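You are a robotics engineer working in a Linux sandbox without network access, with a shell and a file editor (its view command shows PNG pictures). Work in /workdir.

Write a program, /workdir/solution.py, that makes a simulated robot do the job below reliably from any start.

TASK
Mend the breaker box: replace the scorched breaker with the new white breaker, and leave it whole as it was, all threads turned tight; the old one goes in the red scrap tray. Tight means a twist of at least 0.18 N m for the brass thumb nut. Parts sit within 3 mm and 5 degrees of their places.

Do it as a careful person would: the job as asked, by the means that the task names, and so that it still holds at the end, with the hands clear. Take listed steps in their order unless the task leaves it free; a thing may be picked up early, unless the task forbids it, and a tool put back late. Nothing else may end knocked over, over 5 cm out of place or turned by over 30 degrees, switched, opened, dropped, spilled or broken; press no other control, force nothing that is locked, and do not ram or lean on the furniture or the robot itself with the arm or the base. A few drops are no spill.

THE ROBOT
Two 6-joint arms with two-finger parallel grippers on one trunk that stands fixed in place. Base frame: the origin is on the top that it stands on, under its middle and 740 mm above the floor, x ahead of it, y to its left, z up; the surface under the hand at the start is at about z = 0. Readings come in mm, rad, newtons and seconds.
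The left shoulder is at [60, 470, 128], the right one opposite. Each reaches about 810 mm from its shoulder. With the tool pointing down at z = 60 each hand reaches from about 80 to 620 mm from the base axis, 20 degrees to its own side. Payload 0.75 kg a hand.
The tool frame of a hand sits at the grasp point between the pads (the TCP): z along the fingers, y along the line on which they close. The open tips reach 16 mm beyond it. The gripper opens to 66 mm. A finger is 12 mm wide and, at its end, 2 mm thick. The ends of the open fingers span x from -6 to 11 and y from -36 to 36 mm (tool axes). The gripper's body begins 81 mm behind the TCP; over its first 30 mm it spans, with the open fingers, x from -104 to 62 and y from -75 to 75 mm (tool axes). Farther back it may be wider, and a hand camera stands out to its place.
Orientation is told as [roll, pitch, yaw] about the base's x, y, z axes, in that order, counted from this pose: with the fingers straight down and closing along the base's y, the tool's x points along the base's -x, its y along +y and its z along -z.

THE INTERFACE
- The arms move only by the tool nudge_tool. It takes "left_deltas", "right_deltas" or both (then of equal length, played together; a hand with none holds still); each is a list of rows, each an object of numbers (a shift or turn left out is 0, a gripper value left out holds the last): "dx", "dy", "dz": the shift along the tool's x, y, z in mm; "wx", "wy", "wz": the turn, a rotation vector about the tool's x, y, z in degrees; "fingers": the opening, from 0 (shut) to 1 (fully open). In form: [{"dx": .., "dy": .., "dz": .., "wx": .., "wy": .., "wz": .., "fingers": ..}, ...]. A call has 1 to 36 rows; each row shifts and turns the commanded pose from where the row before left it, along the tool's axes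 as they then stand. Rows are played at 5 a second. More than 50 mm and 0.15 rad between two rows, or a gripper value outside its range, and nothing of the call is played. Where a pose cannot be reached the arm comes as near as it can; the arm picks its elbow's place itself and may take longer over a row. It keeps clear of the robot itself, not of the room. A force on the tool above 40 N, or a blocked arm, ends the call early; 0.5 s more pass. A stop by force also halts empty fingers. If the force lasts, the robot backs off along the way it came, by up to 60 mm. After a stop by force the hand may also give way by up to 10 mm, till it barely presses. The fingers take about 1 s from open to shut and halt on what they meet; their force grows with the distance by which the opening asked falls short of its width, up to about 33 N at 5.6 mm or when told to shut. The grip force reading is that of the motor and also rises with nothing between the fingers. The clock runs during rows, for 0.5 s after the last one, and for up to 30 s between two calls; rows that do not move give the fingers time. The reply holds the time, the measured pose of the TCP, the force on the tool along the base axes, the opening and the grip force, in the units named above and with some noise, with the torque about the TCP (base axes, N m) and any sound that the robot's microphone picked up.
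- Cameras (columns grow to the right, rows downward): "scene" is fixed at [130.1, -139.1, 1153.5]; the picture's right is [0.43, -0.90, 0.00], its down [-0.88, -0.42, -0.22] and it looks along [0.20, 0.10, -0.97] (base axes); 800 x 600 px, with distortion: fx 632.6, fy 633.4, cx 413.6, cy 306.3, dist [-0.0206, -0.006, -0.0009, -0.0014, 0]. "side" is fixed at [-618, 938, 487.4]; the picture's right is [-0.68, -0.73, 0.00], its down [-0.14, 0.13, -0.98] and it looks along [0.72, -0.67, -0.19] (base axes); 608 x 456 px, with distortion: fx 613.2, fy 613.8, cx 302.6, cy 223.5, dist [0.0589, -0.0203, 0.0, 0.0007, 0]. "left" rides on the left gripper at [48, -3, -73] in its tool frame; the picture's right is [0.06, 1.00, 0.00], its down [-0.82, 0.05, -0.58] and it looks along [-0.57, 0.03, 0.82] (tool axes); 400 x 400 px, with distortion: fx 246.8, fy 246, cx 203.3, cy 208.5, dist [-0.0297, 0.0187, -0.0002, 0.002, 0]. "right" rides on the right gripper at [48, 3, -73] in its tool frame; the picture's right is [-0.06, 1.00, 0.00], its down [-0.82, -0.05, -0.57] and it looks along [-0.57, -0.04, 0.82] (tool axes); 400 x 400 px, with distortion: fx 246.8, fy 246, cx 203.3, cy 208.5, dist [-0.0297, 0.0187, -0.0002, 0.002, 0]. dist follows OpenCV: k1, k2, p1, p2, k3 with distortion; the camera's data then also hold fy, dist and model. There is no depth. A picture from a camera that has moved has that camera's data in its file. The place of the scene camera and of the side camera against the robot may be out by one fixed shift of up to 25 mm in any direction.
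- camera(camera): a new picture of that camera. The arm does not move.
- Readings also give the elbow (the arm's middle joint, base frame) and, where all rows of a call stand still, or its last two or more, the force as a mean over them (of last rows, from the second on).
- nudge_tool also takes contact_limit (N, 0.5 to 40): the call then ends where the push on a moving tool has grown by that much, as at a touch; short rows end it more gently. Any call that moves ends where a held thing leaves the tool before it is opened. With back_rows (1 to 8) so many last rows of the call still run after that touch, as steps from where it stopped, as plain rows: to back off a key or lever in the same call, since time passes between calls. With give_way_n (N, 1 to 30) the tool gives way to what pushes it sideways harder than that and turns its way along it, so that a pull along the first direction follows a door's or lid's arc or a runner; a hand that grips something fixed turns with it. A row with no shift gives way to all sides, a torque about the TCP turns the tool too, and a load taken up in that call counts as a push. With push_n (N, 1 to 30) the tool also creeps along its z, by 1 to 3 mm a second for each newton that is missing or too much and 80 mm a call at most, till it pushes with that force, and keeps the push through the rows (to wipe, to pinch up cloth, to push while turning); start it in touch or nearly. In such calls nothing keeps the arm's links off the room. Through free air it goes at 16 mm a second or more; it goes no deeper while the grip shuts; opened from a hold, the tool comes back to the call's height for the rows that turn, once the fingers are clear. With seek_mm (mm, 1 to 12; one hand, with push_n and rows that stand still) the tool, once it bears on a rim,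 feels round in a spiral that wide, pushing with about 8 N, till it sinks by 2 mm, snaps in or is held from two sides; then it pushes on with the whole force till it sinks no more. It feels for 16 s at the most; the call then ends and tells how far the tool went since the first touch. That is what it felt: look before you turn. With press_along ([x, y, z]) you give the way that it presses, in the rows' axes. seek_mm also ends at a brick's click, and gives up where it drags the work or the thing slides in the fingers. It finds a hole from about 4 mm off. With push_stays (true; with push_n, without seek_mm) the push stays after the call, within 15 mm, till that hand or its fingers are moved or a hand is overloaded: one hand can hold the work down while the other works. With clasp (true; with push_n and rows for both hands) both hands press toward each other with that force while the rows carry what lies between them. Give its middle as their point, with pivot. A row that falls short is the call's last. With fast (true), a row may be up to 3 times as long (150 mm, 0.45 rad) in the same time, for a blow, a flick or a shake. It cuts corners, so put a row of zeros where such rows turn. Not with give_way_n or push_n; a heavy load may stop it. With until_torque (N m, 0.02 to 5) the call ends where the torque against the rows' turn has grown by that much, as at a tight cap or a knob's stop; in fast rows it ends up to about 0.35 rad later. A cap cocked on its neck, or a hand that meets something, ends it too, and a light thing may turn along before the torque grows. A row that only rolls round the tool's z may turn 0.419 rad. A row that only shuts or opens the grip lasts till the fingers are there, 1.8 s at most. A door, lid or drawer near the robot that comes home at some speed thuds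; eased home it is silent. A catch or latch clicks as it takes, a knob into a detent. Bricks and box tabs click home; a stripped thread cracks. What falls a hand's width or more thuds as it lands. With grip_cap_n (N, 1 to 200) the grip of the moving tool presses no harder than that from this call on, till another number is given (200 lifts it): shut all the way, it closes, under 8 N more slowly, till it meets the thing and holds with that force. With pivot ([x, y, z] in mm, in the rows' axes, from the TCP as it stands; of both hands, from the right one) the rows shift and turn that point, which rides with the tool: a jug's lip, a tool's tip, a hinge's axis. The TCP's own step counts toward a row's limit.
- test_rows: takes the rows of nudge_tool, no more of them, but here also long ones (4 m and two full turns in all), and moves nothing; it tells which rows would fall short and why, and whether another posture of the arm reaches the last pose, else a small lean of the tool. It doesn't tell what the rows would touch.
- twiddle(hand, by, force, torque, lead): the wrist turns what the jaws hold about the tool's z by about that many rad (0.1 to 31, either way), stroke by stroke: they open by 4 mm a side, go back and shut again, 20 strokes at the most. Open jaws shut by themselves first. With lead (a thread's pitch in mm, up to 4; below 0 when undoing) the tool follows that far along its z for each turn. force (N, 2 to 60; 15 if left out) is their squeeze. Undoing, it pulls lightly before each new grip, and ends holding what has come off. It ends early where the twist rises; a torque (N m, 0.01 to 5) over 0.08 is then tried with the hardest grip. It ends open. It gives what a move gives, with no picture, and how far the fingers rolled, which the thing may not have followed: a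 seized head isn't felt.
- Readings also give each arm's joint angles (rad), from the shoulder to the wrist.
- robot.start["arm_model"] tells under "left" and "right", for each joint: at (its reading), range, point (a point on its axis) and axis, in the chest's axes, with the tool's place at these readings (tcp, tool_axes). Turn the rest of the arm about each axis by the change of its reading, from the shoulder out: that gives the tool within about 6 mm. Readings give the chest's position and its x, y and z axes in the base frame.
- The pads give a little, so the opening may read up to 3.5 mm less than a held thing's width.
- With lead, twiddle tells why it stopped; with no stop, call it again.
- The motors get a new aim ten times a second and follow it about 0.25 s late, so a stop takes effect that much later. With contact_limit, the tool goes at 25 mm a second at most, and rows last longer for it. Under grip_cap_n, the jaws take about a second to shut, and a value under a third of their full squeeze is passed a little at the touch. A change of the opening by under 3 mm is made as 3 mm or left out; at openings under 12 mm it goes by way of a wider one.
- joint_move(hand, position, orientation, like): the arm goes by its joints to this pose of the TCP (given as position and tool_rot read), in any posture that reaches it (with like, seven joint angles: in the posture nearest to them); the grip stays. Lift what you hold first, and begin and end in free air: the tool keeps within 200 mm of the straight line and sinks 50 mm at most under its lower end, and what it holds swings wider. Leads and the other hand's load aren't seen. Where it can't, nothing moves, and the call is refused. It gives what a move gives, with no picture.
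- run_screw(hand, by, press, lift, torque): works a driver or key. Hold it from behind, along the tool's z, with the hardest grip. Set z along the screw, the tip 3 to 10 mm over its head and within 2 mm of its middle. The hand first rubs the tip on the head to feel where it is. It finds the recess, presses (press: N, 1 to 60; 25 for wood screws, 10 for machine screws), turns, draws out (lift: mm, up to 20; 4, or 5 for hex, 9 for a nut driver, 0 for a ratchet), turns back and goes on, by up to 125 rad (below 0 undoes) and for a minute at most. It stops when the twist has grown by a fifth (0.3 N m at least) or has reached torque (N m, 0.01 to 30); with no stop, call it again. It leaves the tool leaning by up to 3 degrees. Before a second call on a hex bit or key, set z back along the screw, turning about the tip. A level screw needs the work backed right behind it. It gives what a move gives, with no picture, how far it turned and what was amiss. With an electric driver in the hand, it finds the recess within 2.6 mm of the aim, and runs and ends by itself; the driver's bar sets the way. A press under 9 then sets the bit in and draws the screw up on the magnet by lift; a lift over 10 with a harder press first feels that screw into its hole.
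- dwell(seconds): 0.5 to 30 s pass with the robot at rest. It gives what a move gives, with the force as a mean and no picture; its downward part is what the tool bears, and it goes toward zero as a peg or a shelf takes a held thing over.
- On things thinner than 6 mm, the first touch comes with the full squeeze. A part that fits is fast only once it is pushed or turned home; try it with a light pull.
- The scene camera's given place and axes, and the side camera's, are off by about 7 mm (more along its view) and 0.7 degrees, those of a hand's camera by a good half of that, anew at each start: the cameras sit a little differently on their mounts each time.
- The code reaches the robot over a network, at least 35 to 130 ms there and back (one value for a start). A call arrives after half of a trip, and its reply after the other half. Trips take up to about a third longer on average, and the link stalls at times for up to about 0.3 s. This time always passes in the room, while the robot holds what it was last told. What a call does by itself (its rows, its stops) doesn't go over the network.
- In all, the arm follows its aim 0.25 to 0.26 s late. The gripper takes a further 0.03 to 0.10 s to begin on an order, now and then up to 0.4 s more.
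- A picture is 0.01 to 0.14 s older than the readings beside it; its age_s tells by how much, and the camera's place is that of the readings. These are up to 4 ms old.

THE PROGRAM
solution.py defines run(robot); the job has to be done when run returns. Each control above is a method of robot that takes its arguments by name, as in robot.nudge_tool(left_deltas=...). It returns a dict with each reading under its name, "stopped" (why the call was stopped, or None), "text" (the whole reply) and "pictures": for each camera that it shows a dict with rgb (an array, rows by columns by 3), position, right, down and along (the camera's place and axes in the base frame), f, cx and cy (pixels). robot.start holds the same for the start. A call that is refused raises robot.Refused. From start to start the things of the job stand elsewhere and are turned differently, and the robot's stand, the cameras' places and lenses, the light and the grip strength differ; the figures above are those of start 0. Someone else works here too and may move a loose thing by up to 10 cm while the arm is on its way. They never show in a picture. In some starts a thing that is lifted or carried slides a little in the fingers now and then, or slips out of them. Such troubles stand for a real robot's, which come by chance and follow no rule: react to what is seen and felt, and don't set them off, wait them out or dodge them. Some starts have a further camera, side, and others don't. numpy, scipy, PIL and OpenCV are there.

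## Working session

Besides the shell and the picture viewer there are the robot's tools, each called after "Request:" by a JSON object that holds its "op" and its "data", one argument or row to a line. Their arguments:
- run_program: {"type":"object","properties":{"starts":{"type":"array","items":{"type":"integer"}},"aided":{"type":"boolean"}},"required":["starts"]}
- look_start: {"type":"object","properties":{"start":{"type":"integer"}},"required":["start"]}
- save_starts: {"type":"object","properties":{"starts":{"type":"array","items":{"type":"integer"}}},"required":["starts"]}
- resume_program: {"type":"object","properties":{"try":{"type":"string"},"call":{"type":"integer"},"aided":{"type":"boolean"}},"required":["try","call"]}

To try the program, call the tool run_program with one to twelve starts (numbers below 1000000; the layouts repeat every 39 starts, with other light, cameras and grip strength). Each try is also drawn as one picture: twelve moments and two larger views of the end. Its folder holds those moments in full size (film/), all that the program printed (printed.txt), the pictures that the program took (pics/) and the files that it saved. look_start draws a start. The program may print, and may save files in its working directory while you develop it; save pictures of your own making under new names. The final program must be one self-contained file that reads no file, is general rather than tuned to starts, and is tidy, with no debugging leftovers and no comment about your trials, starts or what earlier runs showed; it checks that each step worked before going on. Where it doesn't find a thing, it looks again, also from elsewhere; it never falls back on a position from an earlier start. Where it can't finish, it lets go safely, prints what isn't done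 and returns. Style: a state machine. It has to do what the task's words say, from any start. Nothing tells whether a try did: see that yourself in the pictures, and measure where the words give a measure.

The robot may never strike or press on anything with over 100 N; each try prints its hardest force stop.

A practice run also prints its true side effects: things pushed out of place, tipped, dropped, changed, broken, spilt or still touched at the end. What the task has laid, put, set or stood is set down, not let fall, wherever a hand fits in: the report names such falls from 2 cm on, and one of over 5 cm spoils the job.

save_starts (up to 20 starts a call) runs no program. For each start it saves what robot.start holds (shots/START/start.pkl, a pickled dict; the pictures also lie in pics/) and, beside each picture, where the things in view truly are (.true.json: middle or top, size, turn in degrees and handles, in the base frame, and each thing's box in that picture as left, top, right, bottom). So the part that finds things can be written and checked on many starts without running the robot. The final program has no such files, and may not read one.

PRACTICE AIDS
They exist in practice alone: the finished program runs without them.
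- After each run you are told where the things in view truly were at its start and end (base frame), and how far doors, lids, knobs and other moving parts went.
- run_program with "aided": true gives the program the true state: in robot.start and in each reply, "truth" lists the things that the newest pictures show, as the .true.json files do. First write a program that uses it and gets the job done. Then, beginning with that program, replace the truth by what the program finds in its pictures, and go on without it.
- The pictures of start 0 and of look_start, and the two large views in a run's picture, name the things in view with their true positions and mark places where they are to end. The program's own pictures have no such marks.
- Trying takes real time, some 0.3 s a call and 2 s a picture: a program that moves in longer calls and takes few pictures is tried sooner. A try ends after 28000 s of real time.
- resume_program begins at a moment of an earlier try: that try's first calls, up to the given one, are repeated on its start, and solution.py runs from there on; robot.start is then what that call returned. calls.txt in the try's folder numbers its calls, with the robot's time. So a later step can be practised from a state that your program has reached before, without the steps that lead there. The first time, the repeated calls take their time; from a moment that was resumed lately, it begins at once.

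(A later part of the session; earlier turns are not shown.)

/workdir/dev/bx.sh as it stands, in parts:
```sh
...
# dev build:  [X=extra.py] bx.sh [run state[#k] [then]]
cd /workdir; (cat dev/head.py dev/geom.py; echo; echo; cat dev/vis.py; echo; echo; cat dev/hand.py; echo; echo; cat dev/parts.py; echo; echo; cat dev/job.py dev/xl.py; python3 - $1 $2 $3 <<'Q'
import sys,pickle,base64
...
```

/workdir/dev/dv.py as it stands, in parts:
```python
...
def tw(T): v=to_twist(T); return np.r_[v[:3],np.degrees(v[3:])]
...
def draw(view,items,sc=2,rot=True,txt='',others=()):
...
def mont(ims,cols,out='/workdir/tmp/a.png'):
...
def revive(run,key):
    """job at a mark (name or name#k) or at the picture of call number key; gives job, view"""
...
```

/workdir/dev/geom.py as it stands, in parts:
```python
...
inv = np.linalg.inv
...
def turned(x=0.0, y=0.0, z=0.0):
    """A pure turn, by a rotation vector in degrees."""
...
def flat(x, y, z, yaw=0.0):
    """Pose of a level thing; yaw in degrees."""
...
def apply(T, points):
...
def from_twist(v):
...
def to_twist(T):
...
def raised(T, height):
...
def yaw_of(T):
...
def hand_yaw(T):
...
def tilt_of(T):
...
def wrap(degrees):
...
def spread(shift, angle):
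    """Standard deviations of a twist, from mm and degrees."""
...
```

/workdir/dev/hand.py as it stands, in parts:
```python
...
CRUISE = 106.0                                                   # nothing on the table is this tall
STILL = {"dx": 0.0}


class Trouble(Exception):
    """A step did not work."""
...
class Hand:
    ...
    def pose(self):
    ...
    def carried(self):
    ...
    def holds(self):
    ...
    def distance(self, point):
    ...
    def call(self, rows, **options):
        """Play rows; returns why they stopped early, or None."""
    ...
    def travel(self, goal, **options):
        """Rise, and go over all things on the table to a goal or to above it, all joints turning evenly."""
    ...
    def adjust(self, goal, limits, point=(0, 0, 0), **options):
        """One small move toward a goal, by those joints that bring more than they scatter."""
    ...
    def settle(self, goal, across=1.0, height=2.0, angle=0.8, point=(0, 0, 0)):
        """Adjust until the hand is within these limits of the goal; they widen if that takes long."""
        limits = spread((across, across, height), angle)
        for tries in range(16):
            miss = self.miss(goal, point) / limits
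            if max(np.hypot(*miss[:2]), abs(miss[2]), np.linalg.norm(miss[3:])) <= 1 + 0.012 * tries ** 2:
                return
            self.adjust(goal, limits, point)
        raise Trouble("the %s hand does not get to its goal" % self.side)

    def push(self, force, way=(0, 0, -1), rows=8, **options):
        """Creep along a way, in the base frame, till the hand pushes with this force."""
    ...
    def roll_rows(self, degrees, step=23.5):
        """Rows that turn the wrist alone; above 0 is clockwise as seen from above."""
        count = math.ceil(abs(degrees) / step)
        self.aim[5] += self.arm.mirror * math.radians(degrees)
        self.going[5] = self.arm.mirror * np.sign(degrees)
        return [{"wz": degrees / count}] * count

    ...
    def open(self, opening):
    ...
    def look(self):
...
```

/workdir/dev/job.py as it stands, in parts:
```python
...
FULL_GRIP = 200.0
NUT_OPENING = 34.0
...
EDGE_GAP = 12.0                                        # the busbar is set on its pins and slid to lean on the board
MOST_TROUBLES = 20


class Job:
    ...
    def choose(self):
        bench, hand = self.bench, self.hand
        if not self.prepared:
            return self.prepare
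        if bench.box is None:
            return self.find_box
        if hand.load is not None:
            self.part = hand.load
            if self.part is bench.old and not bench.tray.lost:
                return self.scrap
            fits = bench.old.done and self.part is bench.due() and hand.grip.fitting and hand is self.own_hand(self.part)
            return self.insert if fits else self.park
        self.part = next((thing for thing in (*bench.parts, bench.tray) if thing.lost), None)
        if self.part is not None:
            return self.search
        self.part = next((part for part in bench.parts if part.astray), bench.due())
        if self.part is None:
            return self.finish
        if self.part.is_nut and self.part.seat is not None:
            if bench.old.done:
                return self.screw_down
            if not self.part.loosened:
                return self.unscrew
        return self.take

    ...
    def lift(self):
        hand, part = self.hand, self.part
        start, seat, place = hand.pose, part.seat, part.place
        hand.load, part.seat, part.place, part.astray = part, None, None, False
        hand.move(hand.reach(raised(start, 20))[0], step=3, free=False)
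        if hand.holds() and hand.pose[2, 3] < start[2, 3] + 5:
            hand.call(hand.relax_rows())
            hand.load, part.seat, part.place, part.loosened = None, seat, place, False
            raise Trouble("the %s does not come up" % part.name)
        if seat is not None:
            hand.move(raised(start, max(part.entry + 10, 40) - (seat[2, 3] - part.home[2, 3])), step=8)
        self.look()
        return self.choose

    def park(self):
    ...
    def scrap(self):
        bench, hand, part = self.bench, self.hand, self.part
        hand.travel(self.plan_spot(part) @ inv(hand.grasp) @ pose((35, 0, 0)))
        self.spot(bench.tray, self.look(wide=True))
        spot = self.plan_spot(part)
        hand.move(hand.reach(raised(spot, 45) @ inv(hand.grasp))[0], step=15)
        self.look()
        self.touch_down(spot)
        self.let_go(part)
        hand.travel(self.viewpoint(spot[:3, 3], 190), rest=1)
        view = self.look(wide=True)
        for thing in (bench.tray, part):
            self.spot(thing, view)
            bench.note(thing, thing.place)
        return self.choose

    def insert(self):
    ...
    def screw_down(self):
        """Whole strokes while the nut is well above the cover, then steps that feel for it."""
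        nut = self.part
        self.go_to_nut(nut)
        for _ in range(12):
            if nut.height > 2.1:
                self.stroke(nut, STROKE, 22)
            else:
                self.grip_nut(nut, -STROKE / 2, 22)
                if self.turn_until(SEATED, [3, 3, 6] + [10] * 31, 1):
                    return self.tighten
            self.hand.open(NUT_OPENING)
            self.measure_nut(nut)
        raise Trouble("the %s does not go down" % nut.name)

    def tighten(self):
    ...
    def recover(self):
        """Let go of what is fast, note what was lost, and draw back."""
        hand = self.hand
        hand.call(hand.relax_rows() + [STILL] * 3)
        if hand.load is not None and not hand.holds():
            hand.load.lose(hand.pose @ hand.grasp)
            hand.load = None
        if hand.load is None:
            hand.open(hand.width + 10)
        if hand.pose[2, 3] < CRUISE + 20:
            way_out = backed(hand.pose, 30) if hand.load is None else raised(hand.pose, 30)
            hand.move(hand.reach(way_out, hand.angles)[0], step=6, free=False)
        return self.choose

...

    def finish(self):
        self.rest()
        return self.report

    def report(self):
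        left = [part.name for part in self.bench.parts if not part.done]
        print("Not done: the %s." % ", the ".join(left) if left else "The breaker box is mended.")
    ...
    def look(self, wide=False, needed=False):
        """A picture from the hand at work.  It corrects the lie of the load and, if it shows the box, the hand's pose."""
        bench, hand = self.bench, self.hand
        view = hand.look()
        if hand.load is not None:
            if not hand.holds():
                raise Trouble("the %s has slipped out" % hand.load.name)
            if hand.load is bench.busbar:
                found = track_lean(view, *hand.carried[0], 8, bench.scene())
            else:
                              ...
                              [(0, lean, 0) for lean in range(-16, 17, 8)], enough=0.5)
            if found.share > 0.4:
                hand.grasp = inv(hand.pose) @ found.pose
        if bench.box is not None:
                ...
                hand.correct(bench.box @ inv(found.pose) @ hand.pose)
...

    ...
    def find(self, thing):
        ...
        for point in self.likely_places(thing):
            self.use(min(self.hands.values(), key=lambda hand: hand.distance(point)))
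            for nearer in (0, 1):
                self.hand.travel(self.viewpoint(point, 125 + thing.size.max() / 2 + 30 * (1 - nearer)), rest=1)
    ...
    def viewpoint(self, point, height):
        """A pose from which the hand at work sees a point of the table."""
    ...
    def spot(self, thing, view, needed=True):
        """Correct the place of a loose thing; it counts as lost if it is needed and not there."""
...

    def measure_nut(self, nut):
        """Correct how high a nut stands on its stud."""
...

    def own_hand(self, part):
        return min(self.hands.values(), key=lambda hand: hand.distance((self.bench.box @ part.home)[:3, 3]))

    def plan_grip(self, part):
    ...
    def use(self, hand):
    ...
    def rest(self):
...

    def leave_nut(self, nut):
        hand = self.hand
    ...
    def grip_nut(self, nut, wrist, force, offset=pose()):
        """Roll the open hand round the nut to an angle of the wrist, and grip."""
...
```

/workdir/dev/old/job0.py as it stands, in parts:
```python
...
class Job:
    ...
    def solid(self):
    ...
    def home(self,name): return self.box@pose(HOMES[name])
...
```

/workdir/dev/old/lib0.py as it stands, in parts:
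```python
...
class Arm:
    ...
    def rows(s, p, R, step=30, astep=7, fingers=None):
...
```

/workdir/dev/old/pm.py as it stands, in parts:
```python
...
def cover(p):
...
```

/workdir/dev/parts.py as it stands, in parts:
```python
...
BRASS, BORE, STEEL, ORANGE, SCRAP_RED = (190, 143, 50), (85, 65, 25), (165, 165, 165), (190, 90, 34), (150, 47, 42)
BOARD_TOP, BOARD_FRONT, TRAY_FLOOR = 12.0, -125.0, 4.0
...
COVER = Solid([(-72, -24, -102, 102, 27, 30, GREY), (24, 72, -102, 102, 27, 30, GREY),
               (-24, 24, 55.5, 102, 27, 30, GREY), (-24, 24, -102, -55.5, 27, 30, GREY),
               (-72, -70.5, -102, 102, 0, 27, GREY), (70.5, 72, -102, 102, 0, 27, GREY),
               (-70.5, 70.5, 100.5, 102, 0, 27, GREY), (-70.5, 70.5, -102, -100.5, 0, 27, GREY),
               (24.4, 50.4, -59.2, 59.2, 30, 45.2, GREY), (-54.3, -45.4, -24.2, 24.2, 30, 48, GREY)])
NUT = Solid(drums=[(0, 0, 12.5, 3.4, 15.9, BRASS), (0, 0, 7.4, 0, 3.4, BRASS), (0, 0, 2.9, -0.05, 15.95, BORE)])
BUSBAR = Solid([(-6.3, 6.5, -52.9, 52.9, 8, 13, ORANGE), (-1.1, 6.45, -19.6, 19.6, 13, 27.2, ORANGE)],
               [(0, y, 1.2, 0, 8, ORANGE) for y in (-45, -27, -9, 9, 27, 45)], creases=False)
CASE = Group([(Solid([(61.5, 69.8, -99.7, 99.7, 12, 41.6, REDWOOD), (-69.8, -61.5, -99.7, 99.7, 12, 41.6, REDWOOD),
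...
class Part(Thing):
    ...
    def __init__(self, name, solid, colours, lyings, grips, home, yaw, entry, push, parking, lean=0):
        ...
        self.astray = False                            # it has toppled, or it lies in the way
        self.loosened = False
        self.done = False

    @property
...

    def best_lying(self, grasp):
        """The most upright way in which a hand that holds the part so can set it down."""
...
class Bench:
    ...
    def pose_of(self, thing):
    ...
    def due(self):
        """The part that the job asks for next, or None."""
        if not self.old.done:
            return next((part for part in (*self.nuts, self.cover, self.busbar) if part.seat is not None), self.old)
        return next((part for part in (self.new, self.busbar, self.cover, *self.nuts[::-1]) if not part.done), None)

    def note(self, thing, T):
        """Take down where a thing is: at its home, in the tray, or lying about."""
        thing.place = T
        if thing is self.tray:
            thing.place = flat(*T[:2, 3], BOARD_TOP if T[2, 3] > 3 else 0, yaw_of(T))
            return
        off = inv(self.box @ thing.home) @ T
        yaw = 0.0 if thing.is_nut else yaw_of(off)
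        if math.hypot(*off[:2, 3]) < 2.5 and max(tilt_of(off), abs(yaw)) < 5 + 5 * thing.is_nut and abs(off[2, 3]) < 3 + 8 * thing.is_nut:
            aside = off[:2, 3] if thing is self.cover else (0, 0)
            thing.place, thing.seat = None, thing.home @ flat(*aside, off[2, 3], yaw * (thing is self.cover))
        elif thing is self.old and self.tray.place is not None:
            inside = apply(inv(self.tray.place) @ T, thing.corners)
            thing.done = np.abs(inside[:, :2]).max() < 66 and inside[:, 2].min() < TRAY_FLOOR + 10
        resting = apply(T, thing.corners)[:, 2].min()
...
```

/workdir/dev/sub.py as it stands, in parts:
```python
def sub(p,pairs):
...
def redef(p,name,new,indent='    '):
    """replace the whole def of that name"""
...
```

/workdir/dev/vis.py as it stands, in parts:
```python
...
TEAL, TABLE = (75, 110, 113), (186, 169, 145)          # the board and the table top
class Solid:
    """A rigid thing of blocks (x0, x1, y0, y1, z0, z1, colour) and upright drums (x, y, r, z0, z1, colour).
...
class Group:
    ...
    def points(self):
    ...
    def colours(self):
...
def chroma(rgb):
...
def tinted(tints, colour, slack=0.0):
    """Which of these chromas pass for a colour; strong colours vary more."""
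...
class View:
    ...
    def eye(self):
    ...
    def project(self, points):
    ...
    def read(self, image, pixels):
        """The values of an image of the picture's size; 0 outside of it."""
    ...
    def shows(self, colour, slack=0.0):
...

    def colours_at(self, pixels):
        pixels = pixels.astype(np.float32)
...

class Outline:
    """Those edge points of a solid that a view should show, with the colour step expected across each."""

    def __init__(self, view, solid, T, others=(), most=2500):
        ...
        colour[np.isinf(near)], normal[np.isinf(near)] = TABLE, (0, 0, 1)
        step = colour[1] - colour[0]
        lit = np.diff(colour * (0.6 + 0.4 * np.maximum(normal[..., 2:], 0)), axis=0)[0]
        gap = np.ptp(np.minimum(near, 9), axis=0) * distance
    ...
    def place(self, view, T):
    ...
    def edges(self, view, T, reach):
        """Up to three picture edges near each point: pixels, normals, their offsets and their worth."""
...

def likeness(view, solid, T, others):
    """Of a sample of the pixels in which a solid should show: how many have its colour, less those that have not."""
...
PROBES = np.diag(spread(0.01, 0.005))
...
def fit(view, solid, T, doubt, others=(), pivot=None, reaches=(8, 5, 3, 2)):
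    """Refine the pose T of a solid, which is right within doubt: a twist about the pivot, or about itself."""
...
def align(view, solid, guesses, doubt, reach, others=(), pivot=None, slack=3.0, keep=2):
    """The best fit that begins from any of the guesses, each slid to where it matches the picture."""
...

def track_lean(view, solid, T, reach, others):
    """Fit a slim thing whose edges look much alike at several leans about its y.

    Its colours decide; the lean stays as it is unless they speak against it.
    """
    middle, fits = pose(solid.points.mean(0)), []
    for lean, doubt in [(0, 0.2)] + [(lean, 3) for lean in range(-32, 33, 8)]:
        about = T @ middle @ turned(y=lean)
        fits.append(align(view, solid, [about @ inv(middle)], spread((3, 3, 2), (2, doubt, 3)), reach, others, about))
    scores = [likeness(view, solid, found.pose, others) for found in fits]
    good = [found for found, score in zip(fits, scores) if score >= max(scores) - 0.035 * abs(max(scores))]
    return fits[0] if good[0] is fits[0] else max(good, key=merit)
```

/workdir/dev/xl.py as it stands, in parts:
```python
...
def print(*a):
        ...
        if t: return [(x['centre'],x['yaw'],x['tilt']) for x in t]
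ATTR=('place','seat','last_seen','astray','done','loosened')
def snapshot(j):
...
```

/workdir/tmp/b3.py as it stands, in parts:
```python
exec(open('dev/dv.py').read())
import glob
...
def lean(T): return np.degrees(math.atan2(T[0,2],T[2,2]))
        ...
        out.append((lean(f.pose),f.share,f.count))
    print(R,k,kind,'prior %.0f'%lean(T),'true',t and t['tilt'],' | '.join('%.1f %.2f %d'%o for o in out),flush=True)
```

```bash
cd /workdir && cat > tmp/b4.py <<'E'
__name__='x'
exec(open('tmp/b3.py').read())
D=[d for d in D if d[4] and d[1] not in (368,371)]
SG={339:-1,341:-1,346:-1}
def make(p): return Solid([(p[0],p[1],-p[2],p[2],p[3],p[4],ORANGE),(p[5],p[6],-p[7],p[7],p[4],p[8],ORANGE)],[(0,y,1.2,0,8,ORANGE) for y in (-45,-27,-9,9,27,45)],sharp=lambda x,y,z:z>8.1 or abs(x)>2 or abs(y)>50,creases=False)
p=np.array([-6.3,6.5,52.9,8,13,-1.1,6.45,19.6,27.2]); p0=p.copy()
# start poses with the true lean
P=[]
for R,k,kind,T,t,v,others in D:
    tl=0 if kind=='seat' else SG.get(k,1)*t['tilt'] if k>=228 and R.startswith('020') else 0
    if kind=='held' and tl==0 and t['tilt']>1: tl=None
    m=pose((0,0,14)); P.append([T@m@turned(y=(tl or 0)-lean(T))@inv(m),tl])
for it in range(4):
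    S=make(p); rows=[];rhs=[]
    for (R,k,kind,T,t,v,others),q in zip(D,P):
        m=pose((0,0,14)); dbt=spread((1,1,1),(.5,.4,.5)) if kind=='seat' else spread((3,3,3),(2,.7 if q[1] is not None else 4,3))
        f=(align(v,S,[q[0]],dbt,6,others,q[0]@m) if it==0 and kind!='seat' else fit(v,S,q[0],dbt,others,q[0]@m))
        if it==0 and kind!='seat': q[0]=f.pose@m@turned(y=0 if q[1] is None else q[1]-lean(f.pose))@inv(m)
        o=Outline(v,S,f.pose,others); px,n,off,w=o.edges(v,f.pose,2.5); j=(w/(1+(off/1.5)**2)).argmax(1); off=off[np.arange(len(j)),j]; w=w[np.arange(len(j)),j]
        ok=w>.1
        def moved(pp,tw_):
            pts=o.points.copy(); hd=pts[:,2]>p[4]+.01
            for i,(ax,sel) in enumerate([(0,~hd),(0,~hd),(1,~hd),(2,~hd),(2,~hd),(0,hd),(0,hd),(1,hd),(2,hd)]):
                for sg in ((1,-1) if ax==1 else (1,)):
                    s=sel&(np.abs(o.points[:,ax]-sg*p[i])<1e-6); pts[s,ax]=sg*pp[i]
            return ((v.project(apply(f.pose@m@from_twist(tw_)@inv(m),pts))-px)*n).sum(1)
        A=np.stack([moved(p+.01*e,np.zeros(6))/.01 for e in np.eye(9)],1)[ok]; B=np.stack([moved(p,e)/e.sum() for e in PROBES],1)[ok]
        wt=np.sqrt(w[ok]/(1+(off[ok]/1.)**2))/.7
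        t0=to_twist(inv(q[0]@m)@f.pose@m)
        A=np.vstack([A*wt[:,None],np.zeros((6,9))]); B=np.vstack([B*wt[:,None],np.diag(1/dbt)]); r=np.r_[off[ok]*wt,-t0/dbt]
        Q=np.eye(len(r))-B@np.linalg.pinv(B); rows.append(Q@A); rhs.append(Q@r)
    A=np.vstack(rows+[np.eye(9)/.5]); r=np.concatenate(rhs+[(p0-p)/.5]); p=p+np.linalg.lstsq(A,r,rcond=None)[0]; print(p.round(2).tolist(),np.sqrt(np.mean(r**2)),flush=True)
S=make(p)
for (R,k,kind,T,t,v,others),q in zip(D,P):
    middle=pose((0,0,14)); out=[]
    for l0 in (0,-16,16):
        about=T@middle@turned(y=l0)
        f=align(v,S,[about@inv(middle)],spread((3,3,3),(2,8,3)),8,others,about)
        out.append((lean(f.pose),f.share,f.count))
    print(R,k,kind,'prior %.0f'%lean(T),'true',q[1],' | '.join('%.1f %.2f %d'%o for o in out),flush=True)
E
python3 tmp/b4.py
```

```text
[-6.0, 6.62, 52.92, 8.03, 13.0, -1.08, 6.34, 19.75, 27.13] 0.4175432574241696
[-5.88, 6.66, 52.94, 7.97, 12.99, -1.0, 6.25, 19.75, 27.24] 0.3629497386200559
[-5.85, 6.71, 52.97, 7.95, 12.96, -0.86, 6.21, 19.74, 27.31] 0.3584695009841174
[-5.76, 6.79, 52.99, 7.89, 12.92, -0.95, 6.23, 19.73, 27.35] 0.35640414878499943
019_start0 188 seat prior 0 true 0 -0.4 0.84 41 | -0.4 0.86 42 | 2.2 0.74 37
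019_start0 190 seat prior 0 true 0 0.2 0.84 41 | -9.0 0.76 35 | 0.6 0.81 39
019_start0 193 seat prior 0 true 0 -2.4 0.81 30 | -20.1 0.47 17 | 10.5 0.64 21
019_start0 198 held prior -0 true 0 -0.1 0.89 56 | -19.0 0.70 69 | 8.2 0.28 23
019_start1 215 seat prior 0 true 0 -0.3 0.90 43 | -0.4 0.90 43 | -0.3 0.90 45
019_start1 217 seat prior 0 true 0 0.6 0.88 43 | -7.5 0.77 36 | 12.6 0.47 24
019_start1 220 seat prior 0 true 0 0.9 0.78 21 | -11.2 0.80 20 | 16.7 0.58 19
019_start1 227 held prior 1 true 0 -4.0 0.79 55 | -21.5 0.79 52 | 24.9 0.34 28
019_start3 207 seat prior 0 true 0 -1.3 0.88 50 | -1.4 0.89 51 | 12.1 0.53 44
019_start3 209 seat prior 0 true 0 -0.5 0.80 28 | -10.8 0.61 20 | 10.2 0.59 23
019_start3 213 seat prior 0 true 0 1.6 0.76 22 | -12.9 0.64 16 | 10.0 0.67 22
019_start3 223 held prior 0 true None -2.0 0.66 40 | -14.5 0.62 60 | 12.3 0.28 23
019_start4 216 seat prior 0 true 0 -0.7 0.92 47 | -0.8 0.88 45 | 0.9 0.86 42
019_start4 218 seat prior 0 true 0 -0.1 0.86 42 | -9.4 0.76 34 | 17.5 0.42 22
019_start4 220 seat prior 0 true 0 -1.0 0.87 26 | -21.7 0.81 17 | 10.8 0.68 26
019_start4 224 held prior -0 true 0 0.3 0.90 60 | -19.2 0.68 71 | 0.3 0.90 60
019_start5 233 seat prior 0 true 0 -1.2 0.76 65 | -2.0 0.83 52 | 13.8 0.56 45
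019_start5 235 seat prior 0 true 0 -0.6 0.67 33 | -0.6 0.67 33 | 0.9 0.73 36
019_start5 241 seat prior 0 true 0 1.4 0.80 24 | -4.2 0.84 26 | 11.1 0.53 23
019_start5 248 held prior -0 true 0 -0.2 0.88 56 | -19.9 0.80 47 | -0.2 0.88 56
019_start7 222 seat prior 0 true 0 -1.1 0.76 42 | -1.2 0.73 38 | 13.3 0.44 34
019_start7 224 seat prior 0 true 0 -0.7 0.78 38 | -0.7 0.78 38 | 1.9 0.65 32
019_start7 226 seat prior 0 true 0 -2.0 0.89 24 | -11.1 0.80 20 | 9.7 0.72 23
019_start7 236 held prior -0 true 0 1.8 0.38 30 | -17.1 0.70 69 | 12.5 0.25 19
020_start1 215 seat prior 0 true 0 -0.7 0.97 61 | -0.7 0.97 61 | 4.6 0.90 57
020_start1 217 seat prior 0 true 0 -0.8 0.90 43 | -20.7 0.88 37 | 14.0 0.82 46
020_start1 219 seat prior 0 true 0 -0.2 0.94 29 | -23.5 0.79 19 | 11.1 0.67 28
020_start1 226 held prior -0 true None 7.6 0.41 31 | -1.8 0.89 67 | -1.8 0.89 67
020_start1 228 held prior 6 true 5 6.5 1.00 75 | -15.9 0.67 74 | 6.5 1.00 75
020_start1 230 held prior 6 true 4 4.1 0.72 53 | 4.1 0.72 53 | 4.1 0.72 53
020_start1 239 lies prior 6 true 6 7.3 0.99 93 | -19.1 0.74 59 | 7.3 0.99 93
020_start1 322 lies prior 5 true 7 7.7 1.00 94 | -18.9 0.93 74 | 7.6 1.00 94
020_start1 324 lies prior 5 true 7 8.1 1.00 96 | -19.3 0.88 108 | 8.1 1.00 96
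020_start1 328 lies prior 5 true 7 7.6 0.73 55 | -3.6 0.46 32 | 7.6 0.72 54
020_start1 337 held prior 5 true 7 7.3 0.99 66 | 1.1 0.82 54 | 7.3 0.98 65
020_start1 339 held prior -1 true -10 -10.9 1.00 66 | -11.0 1.00 66 | 22.1 0.69 50
020_start1 341 held prior -1 true -4 0.5 0.54 38 | -11.9 0.66 41 | 18.2 0.59 41
020_start1 346 held prior 0 true -12 -12.7 1.00 66 | -12.7 1.00 66 | 19.9 0.69 50
020_start1 350 held prior -0 true 5 5.2 0.69 22 | -14.9 0.53 26 | 9.7 0.51 26
020_start1 353 held prior 0 true 5 3.8 0.76 22 | -14.1 0.47 29 | 5.3 0.75 21
```

```bash
cd /workdir && python3 - <<'E'
exec(open('dev/sub.py').read())
sub('vis.py',[('''    def colours_at(self, pixels):''','''    def paint(self, colours):
        """How these colours of a model look in the view."""
        return colours

    def colours_at(self, pixels):'''),
('''class Outline:
''','''class KeyedView(View):
    """A view in two tones: one colour where that shows, and the table's elsewhere."""

    def __init__(self, view, colour):
        self.__dict__.update(view.__dict__, colour=colour)
        self.smooth = cv2.GaussianBlur(np.where(view.shows(colour)[..., None], colour, TABLE).astype(np.float32), (0, 0), 1)

    def paint(self, colours):
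        return np.where(tinted(chroma(colours), self.colour, 0.15)[..., None], self.colour, TABLE)


class Outline:
'''),
('''        step = colour[1] - colour[0]
''','''        colour = view.paint(colour)
        step = colour[1] - colour[0]
''')])
sub('parts.py',[('''BUSBAR = Solid([(-6.3, 6.5, -52.9, 52.9, 8, 13, ORANGE), (-1.1, 6.45, -19.6, 19.6, 13, 27.2, ORANGE)],
               [(0, y, 1.2, 0, 8, ORANGE) for y in (-45, -27, -9, 9, 27, 45)], creases=False)''',
'''BUSBAR = Solid([(-5.8, 6.8, -53, 53, 7.9, 12.9, ORANGE), (-1, 6.2, -19.7, 19.7, 12.9, 27.3, ORANGE)],
               [(0, y, 1.2, 0, 7.9, ORANGE) for y in (-45, -27, -9, 9, 27, 45)],
               sharp=lambda x, y, z: z > 8 or abs(x) > 2 or abs(y) > 50, creases=False)''')])
E
cat > tmp/b5.py <<'E'
__name__='x'
exec(open('tmp/b3.py').read())
ims=[]
for (R,k,kind,T,t,v,others) in D:
    if kind=='seat' and k%2: continue
    middle=pose((0,0,14)); out=[]; kv=KeyedView(v,ORANGE); t0=time.time()
    for l0 in (0,-16,16):
        about=T@middle@turned(y=l0); dbt=spread((3,3,3),(2,8,3))
        g=align(kv,BUSBAR,[about@inv(middle)],dbt,8,others,about)
        f=fit(v,BUSBAR,g.pose,dbt,others,g.pose@middle,(3,2))
        out.append((lean(g.pose),g.share,lean(f.pose),f.share,f.count))
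    if kind=='held' and len(ims)<12: ims.append(draw(kv,[(BUSBAR,g.pose)],1,others=others,txt=str(k)))
    print(R,k,kind,'prior %.0f'%lean(T),'true',t and t['tilt'],' | '.join('%.1f %.2f > %.1f %.2f %d'%o for o in out),'%.1fs'%(time.time()-t0),flush=True)
mont(ims,4)
E
python3 tmp/b5.py
```

```text
019_start0 188 seat prior 0 true 0 0.0 0.00 > -0.2 0.86 42 | -16.0 0.00 > -14.5 0.57 25 | 15.8 0.61 > 13.3 0.30 27 0.2s
019_start0 190 seat prior 0 true 0 -0.1 0.92 > 0.3 0.86 42 | -11.0 1.00 > -9.6 0.58 26 | 7.1 1.00 > 6.9 0.57 29 0.4s
019_start0 198 held prior -0 true 0 -5.2 0.75 > -0.0 0.89 56 | -5.3 0.77 > -0.1 0.89 56 | 11.4 0.57 > 4.0 0.71 45 0.4s
019_start1 220 seat prior 0 true 0 0.0 0.00 > 0.6 0.78 21 | -16.0 0.00 > -14.9 0.55 18 | 16.0 0.00 > 15.8 0.59 20 0.1s
019_start1 227 held prior 1 true 0 -4.4 0.68 > -0.6 0.79 55 | -7.6 0.50 > -4.1 0.59 41 | 9.5 0.59 > 7.2 0.64 46 0.4s
019_start3 223 held prior 0 true 3 -6.2 0.72 > -1.9 0.67 41 | -15.3 0.67 > -15.7 0.62 60 | 11.4 0.54 > 7.5 0.57 35 0.4s
019_start4 216 seat prior 0 true 0 0.0 0.00 > -0.5 0.92 47 | -16.0 0.00 > -15.3 0.66 29 | 18.0 0.45 > 14.2 0.64 35 0.2s
019_start4 218 seat prior 0 true 0 3.0 0.92 > 0.1 0.86 42 | -11.8 0.92 > -10.0 0.59 27 | 9.8 0.83 > 10.1 0.62 39 0.4s
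019_start4 220 seat prior 0 true 0 0.0 0.00 > -1.0 0.86 24 | -16.0 0.00 > -14.9 0.47 15 | 16.0 0.00 > 13.8 0.40 16 0.2s
019_start4 224 held prior -0 true 0 -1.8 0.76 > 0.4 0.90 60 | -1.9 0.73 > 0.4 0.90 60 | 10.5 0.52 > 0.5 0.90 60 0.5s
019_start5 248 held prior -0 true 1 -3.5 0.76 > -0.1 0.88 56 | -15.8 0.55 > -15.7 0.73 73 | 12.7 0.51 > 6.2 0.69 44 0.4s
019_start7 222 seat prior 0 true 0 -2.2 0.48 > -1.1 0.48 43 | -14.4 0.40 > -11.6 0.21 24 | 14.2 0.52 > 7.0 0.43 40 0.4s
019_start7 224 seat prior 0 true 0 -0.5 1.00 > -0.6 0.75 36 | -8.0 0.92 > -7.4 0.43 20 | 6.6 0.83 > 2.2 0.67 33 0.4s
019_start7 226 seat prior 0 true 0 0.0 0.00 > -2.0 0.86 24 | -16.0 0.00 > -17.3 0.52 12 | 16.0 0.00 > 12.6 0.66 23 0.1s
019_start7 236 held prior -0 true 0 -4.5 0.69 > 0.4 0.85 53 | -16.1 0.53 > -16.8 0.71 70 | 10.2 0.47 > 4.7 0.69 43 0.4s
020_start1 226 held prior -0 true 2 -3.5 0.84 > -1.6 0.89 67 | -3.5 0.84 > -1.6 0.89 66 | 7.4 0.68 > -1.5 0.89 67 0.5s
020_start1 228 held prior 6 true 5 8.2 0.84 > 6.8 0.99 75 | -3.6 0.82 > 3.8 0.89 65 | 20.9 0.92 > 7.2 1.00 75 0.5s
020_start1 230 held prior 6 true 4 3.2 0.75 > 4.3 0.70 52 | 2.8 0.75 > 4.3 0.70 52 | 13.3 0.70 > 4.4 0.70 52 0.5s
020_start1 239 lies prior 6 true 6 5.5 0.92 > 7.5 0.99 93 | -16.6 0.87 > -19.1 0.69 55 | 5.5 0.92 > 7.5 0.99 93 0.7s
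020_start1 322 lies prior 5 true 7 4.3 0.96 > 7.7 1.00 94 | -18.1 0.84 > -18.9 0.94 75 | 4.3 0.97 > 7.8 1.00 94 0.5s
020_start1 324 lies prior 5 true 7 3.3 0.87 > 8.3 1.00 96 | 3.3 0.84 > 8.3 1.00 96 | 15.9 0.69 > 8.5 1.00 96 0.4s
020_start1 328 lies prior 5 true 7 4.5 0.90 > 7.7 0.73 55 | 4.4 0.90 > 7.7 0.73 55 | 4.4 0.90 > 7.7 0.73 55 0.4s
020_start1 337 held prior 5 true 7 5.8 0.79 > 7.5 0.98 65 | 5.7 0.77 > 7.5 0.98 65 | 6.6 0.71 > 7.5 0.98 65 0.4s
020_start1 339 held prior -1 true 10 -1.2 0.65 > -10.4 1.00 65 | -16.7 0.84 > -10.7 1.00 66 | 4.5 0.66 > -10.2 1.00 65 0.4s
020_start1 341 held prior -1 true 4 -0.2 0.82 > 3.8 0.85 56 | -1.4 0.82 > 3.9 0.85 56 | 1.2 0.77 > 4.0 0.85 56 0.4s
020_start1 346 held prior 0 true 12 -5.4 0.56 > -12.1 1.00 67 | -21.0 0.66 > -12.4 1.00 66 | 5.3 0.57 > -11.5 0.97 63 0.4s
020_start1 350 held prior -0 true 5 -4.2 0.81 > 2.9 0.61 31 | -4.4 0.81 > 2.6 0.50 26 | 10.3 0.62 > 4.3 0.62 32 0.4s
020_start1 353 held prior 0 true 5 -1.2 0.94 > 3.2 0.68 19 | -11.5 0.74 > -6.4 0.55 16 | 1.8 0.94 > 4.4 0.71 20 0.4s
020_start1 368 held prior -1 true 0 -2.6 1.00 > -1.5 0.94 15 | -17.2 0.00 > -16.8 0.14 2 | 14.2 1.00 > 14.1 0.93 13 0.2s
020_start1 371 lies prior -0 true 0 -0.3 0.00 > 0.6 0.63 17 | -16.3 0.00 > -17.4 0.41 12 | 15.3 0.74 > 12.6 0.76 25 0.2s
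```

View /workdir/tmp/a.png

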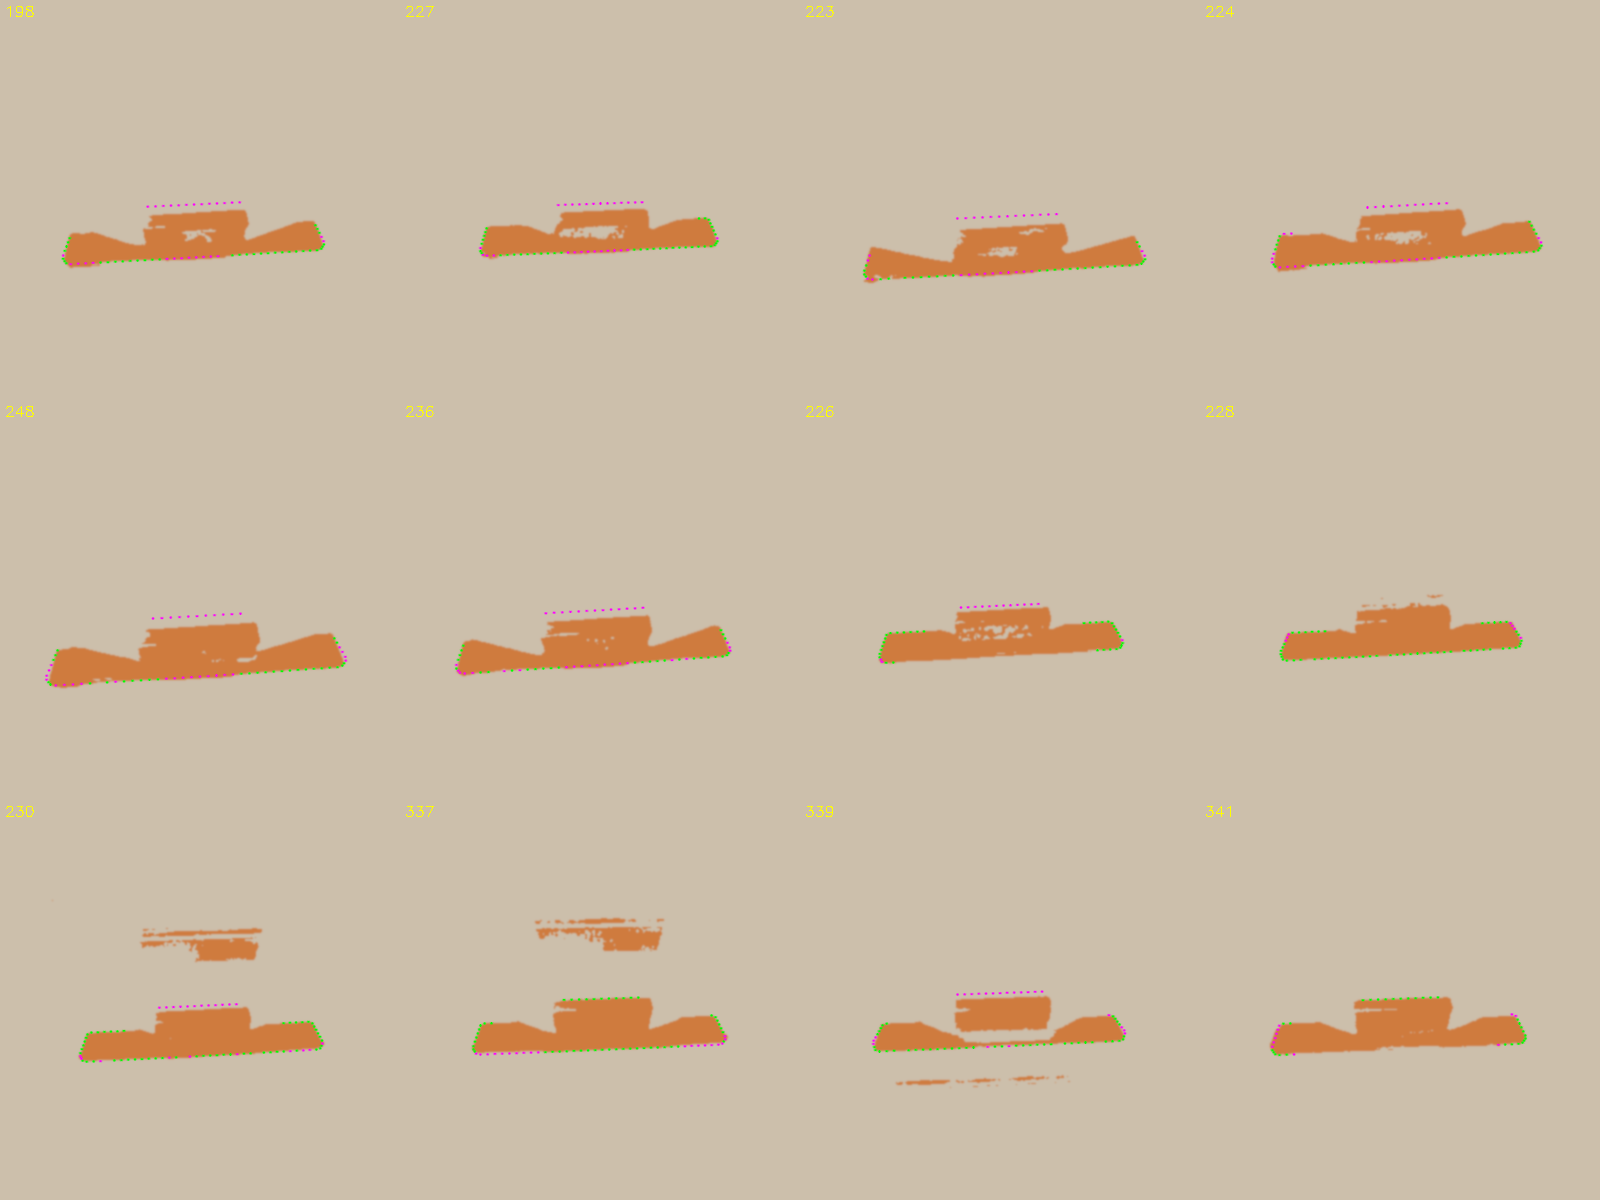

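```bash
cd /workdir && python3 - <<'E'
exec(open('dev/sub.py').read())
redef('vis.py','likeness','',indent='')
redef('vis.py','track_lean','''
def track_lean(view, solid, T, reach, others):
    """Fit a slim thing of one colour, whose edges look much alike at several leans about its y."""
    keyed, middle, doubt, fits = KeyedView(view, solid.colours[0]), pose(solid.points.mean(0)), spread(3, (2, 8, 3)), []
    for lean in (0, -14, 14, -28, 28):
        about = T @ middle @ turned(y=lean)
        rough = align(keyed, solid, [about @ inv(middle)], doubt, reach, others, about).pose
        fits.append(fit(view, solid, rough, doubt, others, rough @ middle, (3, 2)))
    best = max(fits, key=lambda found: found.share * (found.count > 30))
    return best if best.share > fits[0].share + 0.14 else fits[0]
''',indent='')
sub('parts.py',[('''        if not self.old.done:
            return next((part for part in (*self.nuts, self.cover, self.busbar) if part.seat is not None), self.old)
        return next((part for part in (self.new, self.busbar, self.cover, *self.nuts[::-1]) if not part.done), None)
''','''        if self.old.seat is not None:
            return next(part for part in self.parts if part.seat is not None)
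        return next((part for part in (self.old, self.new, self.busbar, self.cover, *self.nuts[::-1]) if not part.done), None)
'''),
('''        self.loosened = False
''','''        self.loosened = False
        self.misses = 0                                # tries at putting it in since it was taken up
''')])
sub('hand.py',[('''                return
            self.adjust(goal, limits, point)
''','''                return
            if np.linalg.norm(self.force) > BLOCKED:
                break
            self.adjust(goal, limits, point)
'''),
('''STILL = {"dx": 0.0}
''','''BLOCKED = 27.0                                                   # N, more than the joints' friction makes
STILL = {"dx": 0.0}
''')])
sub('job.py',[
('''            fits = bench.old.done and self.part is bench.due() and hand.grip.fitting and hand is self.own_hand(self.part)
            return self.insert if fits else self.park
''','''            fits = hand.grip.fitting and hand is self.own_hand(self.part) and self.part.misses < MOST_MISSES
            return self.insert if fits and self.part is bench.due() is not bench.old else self.park
'''),
('''            if bench.old.done:
                return self.screw_down
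''','''            if bench.old.seat is None:
                return self.screw_down
'''),
('''MOST_TROUBLES = 20
''','''MOST_MISSES, MOST_TROUBLES = 4, 24
'''),
('''        hand.load, part.seat, part.place, part.astray = part, None, None, False
''','''        hand.load, part.seat, part.place, part.astray, part.misses = part, None, None, False, 0
'''),
('''        hand, part = self.hand, self.part
        if part.is_nut:
            hand.grasp = hand.grasp''','''        hand, part = self.hand, self.part
        part.misses += 1
        if part.is_nut:
            hand.grasp = hand.grasp'''),
('''            if found.share > 0.4:
                hand.grasp''','''            if found.share > 0.4 and found.count > 30 - 10 * hand.load.is_nut:
                hand.grasp'''),
('''            self.hand.open(NUT_OPENING)
            self.measure_nut(nut)
        raise Trouble("the %s does not go down" % nut.name)
''','''            self.release_nut(nut)
        raise Trouble("the %s does not go down" % nut.name)
'''),
('''        hand.open(NUT_OPENING)
        self.measure_nut(nut)
        self.grip_nut(nut, -20, FULL_GRIP, pose((-2.5, 0, 2)))
''','''        self.release_nut(nut)
        self.grip_nut(nut, -20, FULL_GRIP, pose((-2.5, 0, 2)))
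'''),
('''    def leave_nut(self, nut):''','''    def release_nut(self, nut):
        """Open, roll to where the camera faces the breakers, and measure the nut."""
        hand = self.hand
        hand.open(NUT_OPENING)
        facing = wrap(hand.wrist + hand_yaw(inv(self.bench.box) @ hand.pose) - nut.yaw)
        hand.call(hand.roll_rows(facing - hand.wrist))
        self.measure_nut(nut)

    def leave_nut(self, nut):'''),
('''        hand = self.hand
        if hand.load is not None and hand.holds():
            self.part = hand.load
            self.park()
        hand.open(hand.width + 10)
        self.rest()
        return self.report
''','''        """Set down what is held, at a parking place or else right below, and draw back."""
        hand = self.hand
        if hand.load is not None and hand.holds():
            self.part = hand.load
            try:
                self.park()
            except Trouble:
                for _ in range(3 * (hand.load is not None)):
                    hand.push(3, rows=30)
        hand.open(hand.width + 10)
        self.rest()
        return self.report
'''),
('''    def finish(self):
        self.rest()
        return self.report
''','''    def finish(self):
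        """See that the scorched breaker still lies in the tray, and clear the hands."""
        self.check_tray()
        self.rest()
        return self.report if self.bench.old.done else self.choose
'''),
('''        hand.travel(self.viewpoint(spot[:3, 3], 190), rest=1)
        view = self.look(wide=True)
        for thing in (bench.tray, part):
            self.spot(thing, view)
            bench.note(thing, thing.place)
        return self.choose
''','''        self.check_tray()
        return self.choose
'''),
('''    def measure_nut(self, nut):''','''    def check_tray(self):
        bench = self.bench
        self.use(self.nearest_hand(bench.tray.place[:3, 3]))
        self.hand.travel(self.viewpoint(bench.tray.place[:3, 3], 190), rest=1)
        view, bench.old.done = self.look(wide=True), False
        for thing in (bench.tray, bench.old):
            self.spot(thing, view)
            bench.note(thing, thing.place)

    def measure_nut(self, nut):'''),
('''            self.use(min(self.hands.values(), key=lambda hand: hand.distance(point)))
''','''            self.use(self.nearest_hand(point))
'''),
('''    def own_hand(self, part):
        return min(self.hands.values(), key=lambda hand: hand.distance((self.bench.box @ part.home)[:3, 3]))
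''','''    def nearest_hand(self, point):
        return min(self.hands.values(), key=lambda hand: hand.distance(point))

    def own_hand(self, part):
        return self.nearest_hand((self.bench.box @ part.home)[:3, 3])
'''),
])
s=open('dev/hand.py').read()
s=s.replace('''        count = math.ceil(abs(degrees) / step)
''','''        count = max(1, math.ceil(abs(degrees) / step))
''')
open('dev/hand.py','w').write(s)
for f in ('dev/xl.py','dev/dv.py'):
    s=open(f).read().replace("'done','loosened')","'done','loosened','misses')"); open(f,'w').write(s)
E
grep -n "likeness" dev/*.py; sed -n '/^Fit = /,+3p' dev/vis.py; grep -n -B6 "^Fit = " dev/vis.py; tail -14 dev/vis.py
```

```text
Fit = collections.namedtuple("Fit", "pose share count")   # count edge points were found, this share of those expected
PROBES = np.diag(spread(0.01, 0.005))


258-        worth *= np.where(contrast > 0.3, np.clip(5 * tinged - 0.5, 0, 1), 1.0)
259-        best = np.argsort(-worth * (1 + here / 1000) * (1 - 0.3 * np.abs(offsets[1:-1]) / reach), axis=1)[:, :3]
260-        place = offsets[1:-1] + 0.25 * (before - after) / np.minimum(before - 2 * here + after, -1e-6)
261-        return pixels, normals, np.take_along_axis(place, best, 1), np.take_along_axis(worth, best, 1)
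262-
263-
264:Fit = collections.namedtuple("Fit", "pose share count")   # count edge points were found, this share of those expected
    guesses = [about @ turned(*each) @ inv(about) @ T for each in turns]
    far = align(view, solid, guesses, doubt, reach, others, pivot)
    return far if merit(far) > merit(near) + 0.06 else near


def track_lean(view, solid, T, reach, others):
    """Fit a slim thing of one colour, whose edges look much alike at several leans about its y."""
    keyed, middle, doubt, fits = KeyedView(view, solid.colours[0]), pose(solid.points.mean(0)), spread(3, (2, 8, 3)), []
    for lean in (0, -14, 14, -28, 28):
        about = T @ middle @ turned(y=lean)
        rough = align(keyed, solid, [about @ inv(middle)], doubt, reach, others, about).pose
        fits.append(fit(view, solid, rough, doubt, others, rough @ middle, (3, 2)))
    best = max(fits, key=lambda found: found.share * (found.count > 30))
    return best if best.share > fits[0].share + 0.14 else fits[0]
```

```bash
cd /workdir && python3 - <<'E'
exec(open('dev/sub.py').read())
redef('parts.py','note','''
    def note(self, thing, T):
        """Take down where a thing is: at its home, in the tray, or lying about."""
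        if thing is self.tray:
            thing.place = flat(*T[:2, 3], BOARD_TOP if T[2, 3] > 3 else 0, yaw_of(T))
        else:
            thing.place, thing.seat = (None, thing.seat_near(inv(self.box) @ T)) if thing.is_home(inv(self.box) @ T) else (T, None)
            resting = apply(T, thing.corners)[:, 2].min()
            thing.astray = thing.seat is None and (tilt_of(T) > 25 or resting > BOARD_TOP + 14)
        if self.old.place is not None and self.tray.place is not None:
            inside = apply(inv(self.tray.place) @ self.old.place, self.old.corners)
            self.old.done = np.abs(inside[:, :2]).max() < 66 and inside[:, 2].min() < TRAY_FLOOR + 10
            self.old.astray &= not self.old.done
''')
sub('parts.py',[('''            thing.place, thing.seat = (None, thing.seat_near(inv(self.box) @ T)) if thing.is_home(inv(self.box) @ T) else (T, None)
''','''            thing.seat = thing.seat_at(inv(self.box) @ T)
            thing.place = T if thing.seat is None else None
'''),
('''    def best_lying(self, grasp):''','''    def seat_at(self, T):
        """How it sits if it is seen at this pose in the box frame; None if that is not at its home."""
        off = inv(self.home) @ T
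        yaw, height = 0.0 if self.is_nut else yaw_of(off), off[2, 3]
        most_turn, most_height = (10, 11) if self.is_nut else (5, 3)
        if math.hypot(*off[:2, 3]) > 2.5 or max(tilt_of(off), abs(yaw)) > most_turn or abs(height) > most_height:
            return None
        return self.home @ flat(*off[:3, 3], yaw) if self.solid is COVER else raised(self.home, height)

    def best_lying(self, grasp):''')])
E
dev/bx.sh; python3 tmp/g1.py 2>&1 | tail -8; cat > tmp/v2.py <<'E'
exec(open('dev/dv.py').read())
for R,k in (('020_start1',337),('020_start1',341),('020_start1',350),('019_start7',236),('019_start3',223)):
    j,v=revive(R,k); t0=time.time(); g=j.hand.grasp; j.look(); print(k,tw(inv(g)@j.hand.grasp),tilt_of(j.hand.carried[0][1]),time.time()-t0)
j,v=revive('020_start1','finish:'); b=j.bench; print(b.due()); b.note(b.old,b.old.place); print(b.old.done,b.old.astray); b.note(b.cover,b.pose_of(b.cover)); print(b.cover.seat, b.cover.astray)
E
python3 tmp/v2.py
```

```text
31 l[320 100]/0 r[ 320 -190]/0 r[ 100 -190]/0 r[181  -5]/0 r[ 428 -365]/0 r:0,14,0 r:-8,14,2 r:0,14,0 l:0,14,0 r:0,14,0 9.3
32 l[320 100]/0 r[ 320 -200]/0 r[ 100 -190]/0 r[181  -5]/0 r[ 428 -365]/0 r:0,14,0 r:-8,14,2 r:0,14,0 l:0,14,0 r:0,14,0 9.0
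33 r[230  50]/0 r[ 280 -300]/0 r[ 100 -200]/0 r[181 -25]/0 r[ 397 -308]/0 r:0,14,0 r:-8,14,2 r:0,14,0 r:0,14,0 r:0,14,0 9.1
34 l[320 100]/0 r[ 320 -200]/0 r[ 100 -190]/0 r[181  -5]/0 r[ 428 -365]/0 r:0,14,0 r:-8,14,2 r:0,14,0 l:0,14,0 r:0,14,0 10.9
35 l[320 110]/0 r[ 240 -190]/0 r[ 100 -190]/0 r[181  -5]/0 r[ 324 -267]/0 r:0,14,0 r:-8,14,2 r:0,14,0 l:0,14,0 r:0,14,0 8.6
36 l[320 110]/0 r[ 360 -190]/0 r[ 100 -190]/0 r[181  -5]/0 r[ 428 -365]/0 r:0,14,0 r:-8,14,2 r:0,14,0 l:0,14,0 r:0,14,0 11.2
37 l[320 110]/0 r[ 280 -200]/0 r[ 100 -190]/0 r[181  -5]/0 r[ 428 -365]/0 r:0,14,0 r:-8,14,2 r:0,14,0 l:0,14,0 r:0,14,0 8.7
38 l[320 110]/0 r[ 320 -190]/0 r[ 100 -190]/0 r[181  -5]/0 r[ 428 -365]/0 r:-8,14,8 r:-8,14,2 r:0,14,0 l:0,14,0 r:0,14,0 11.0
337 [-0.3  0.7  0.5 -0.1  2.3 -0.4] 7.4566837075312264 2.162992238998413
341 [-1.5 -0.  -0.1  0.1  5.  -0. ] 3.9299263559636426 1.3402979373931885
350 [ 0.  0.  0.  0.  0. -0.] 0.0876112106152952 1.4163296222686768
236 [-0.9  0.3 -0.7 -0.6  0.5 -0.1] 0.719326793223423 1.4146389961242676
223 [ 2.   0.9 -1.1 -0.9 -2.3 -0.4] 1.9500379138413526 1.3977060317993164
None
True False
[[ 1.   0.   0.   0.5]
 [-0.   1.   0.  -0.2]
 [ 0.   0.   1.  43. ]
 [ 0.   0.   0.   1. ]] False
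```

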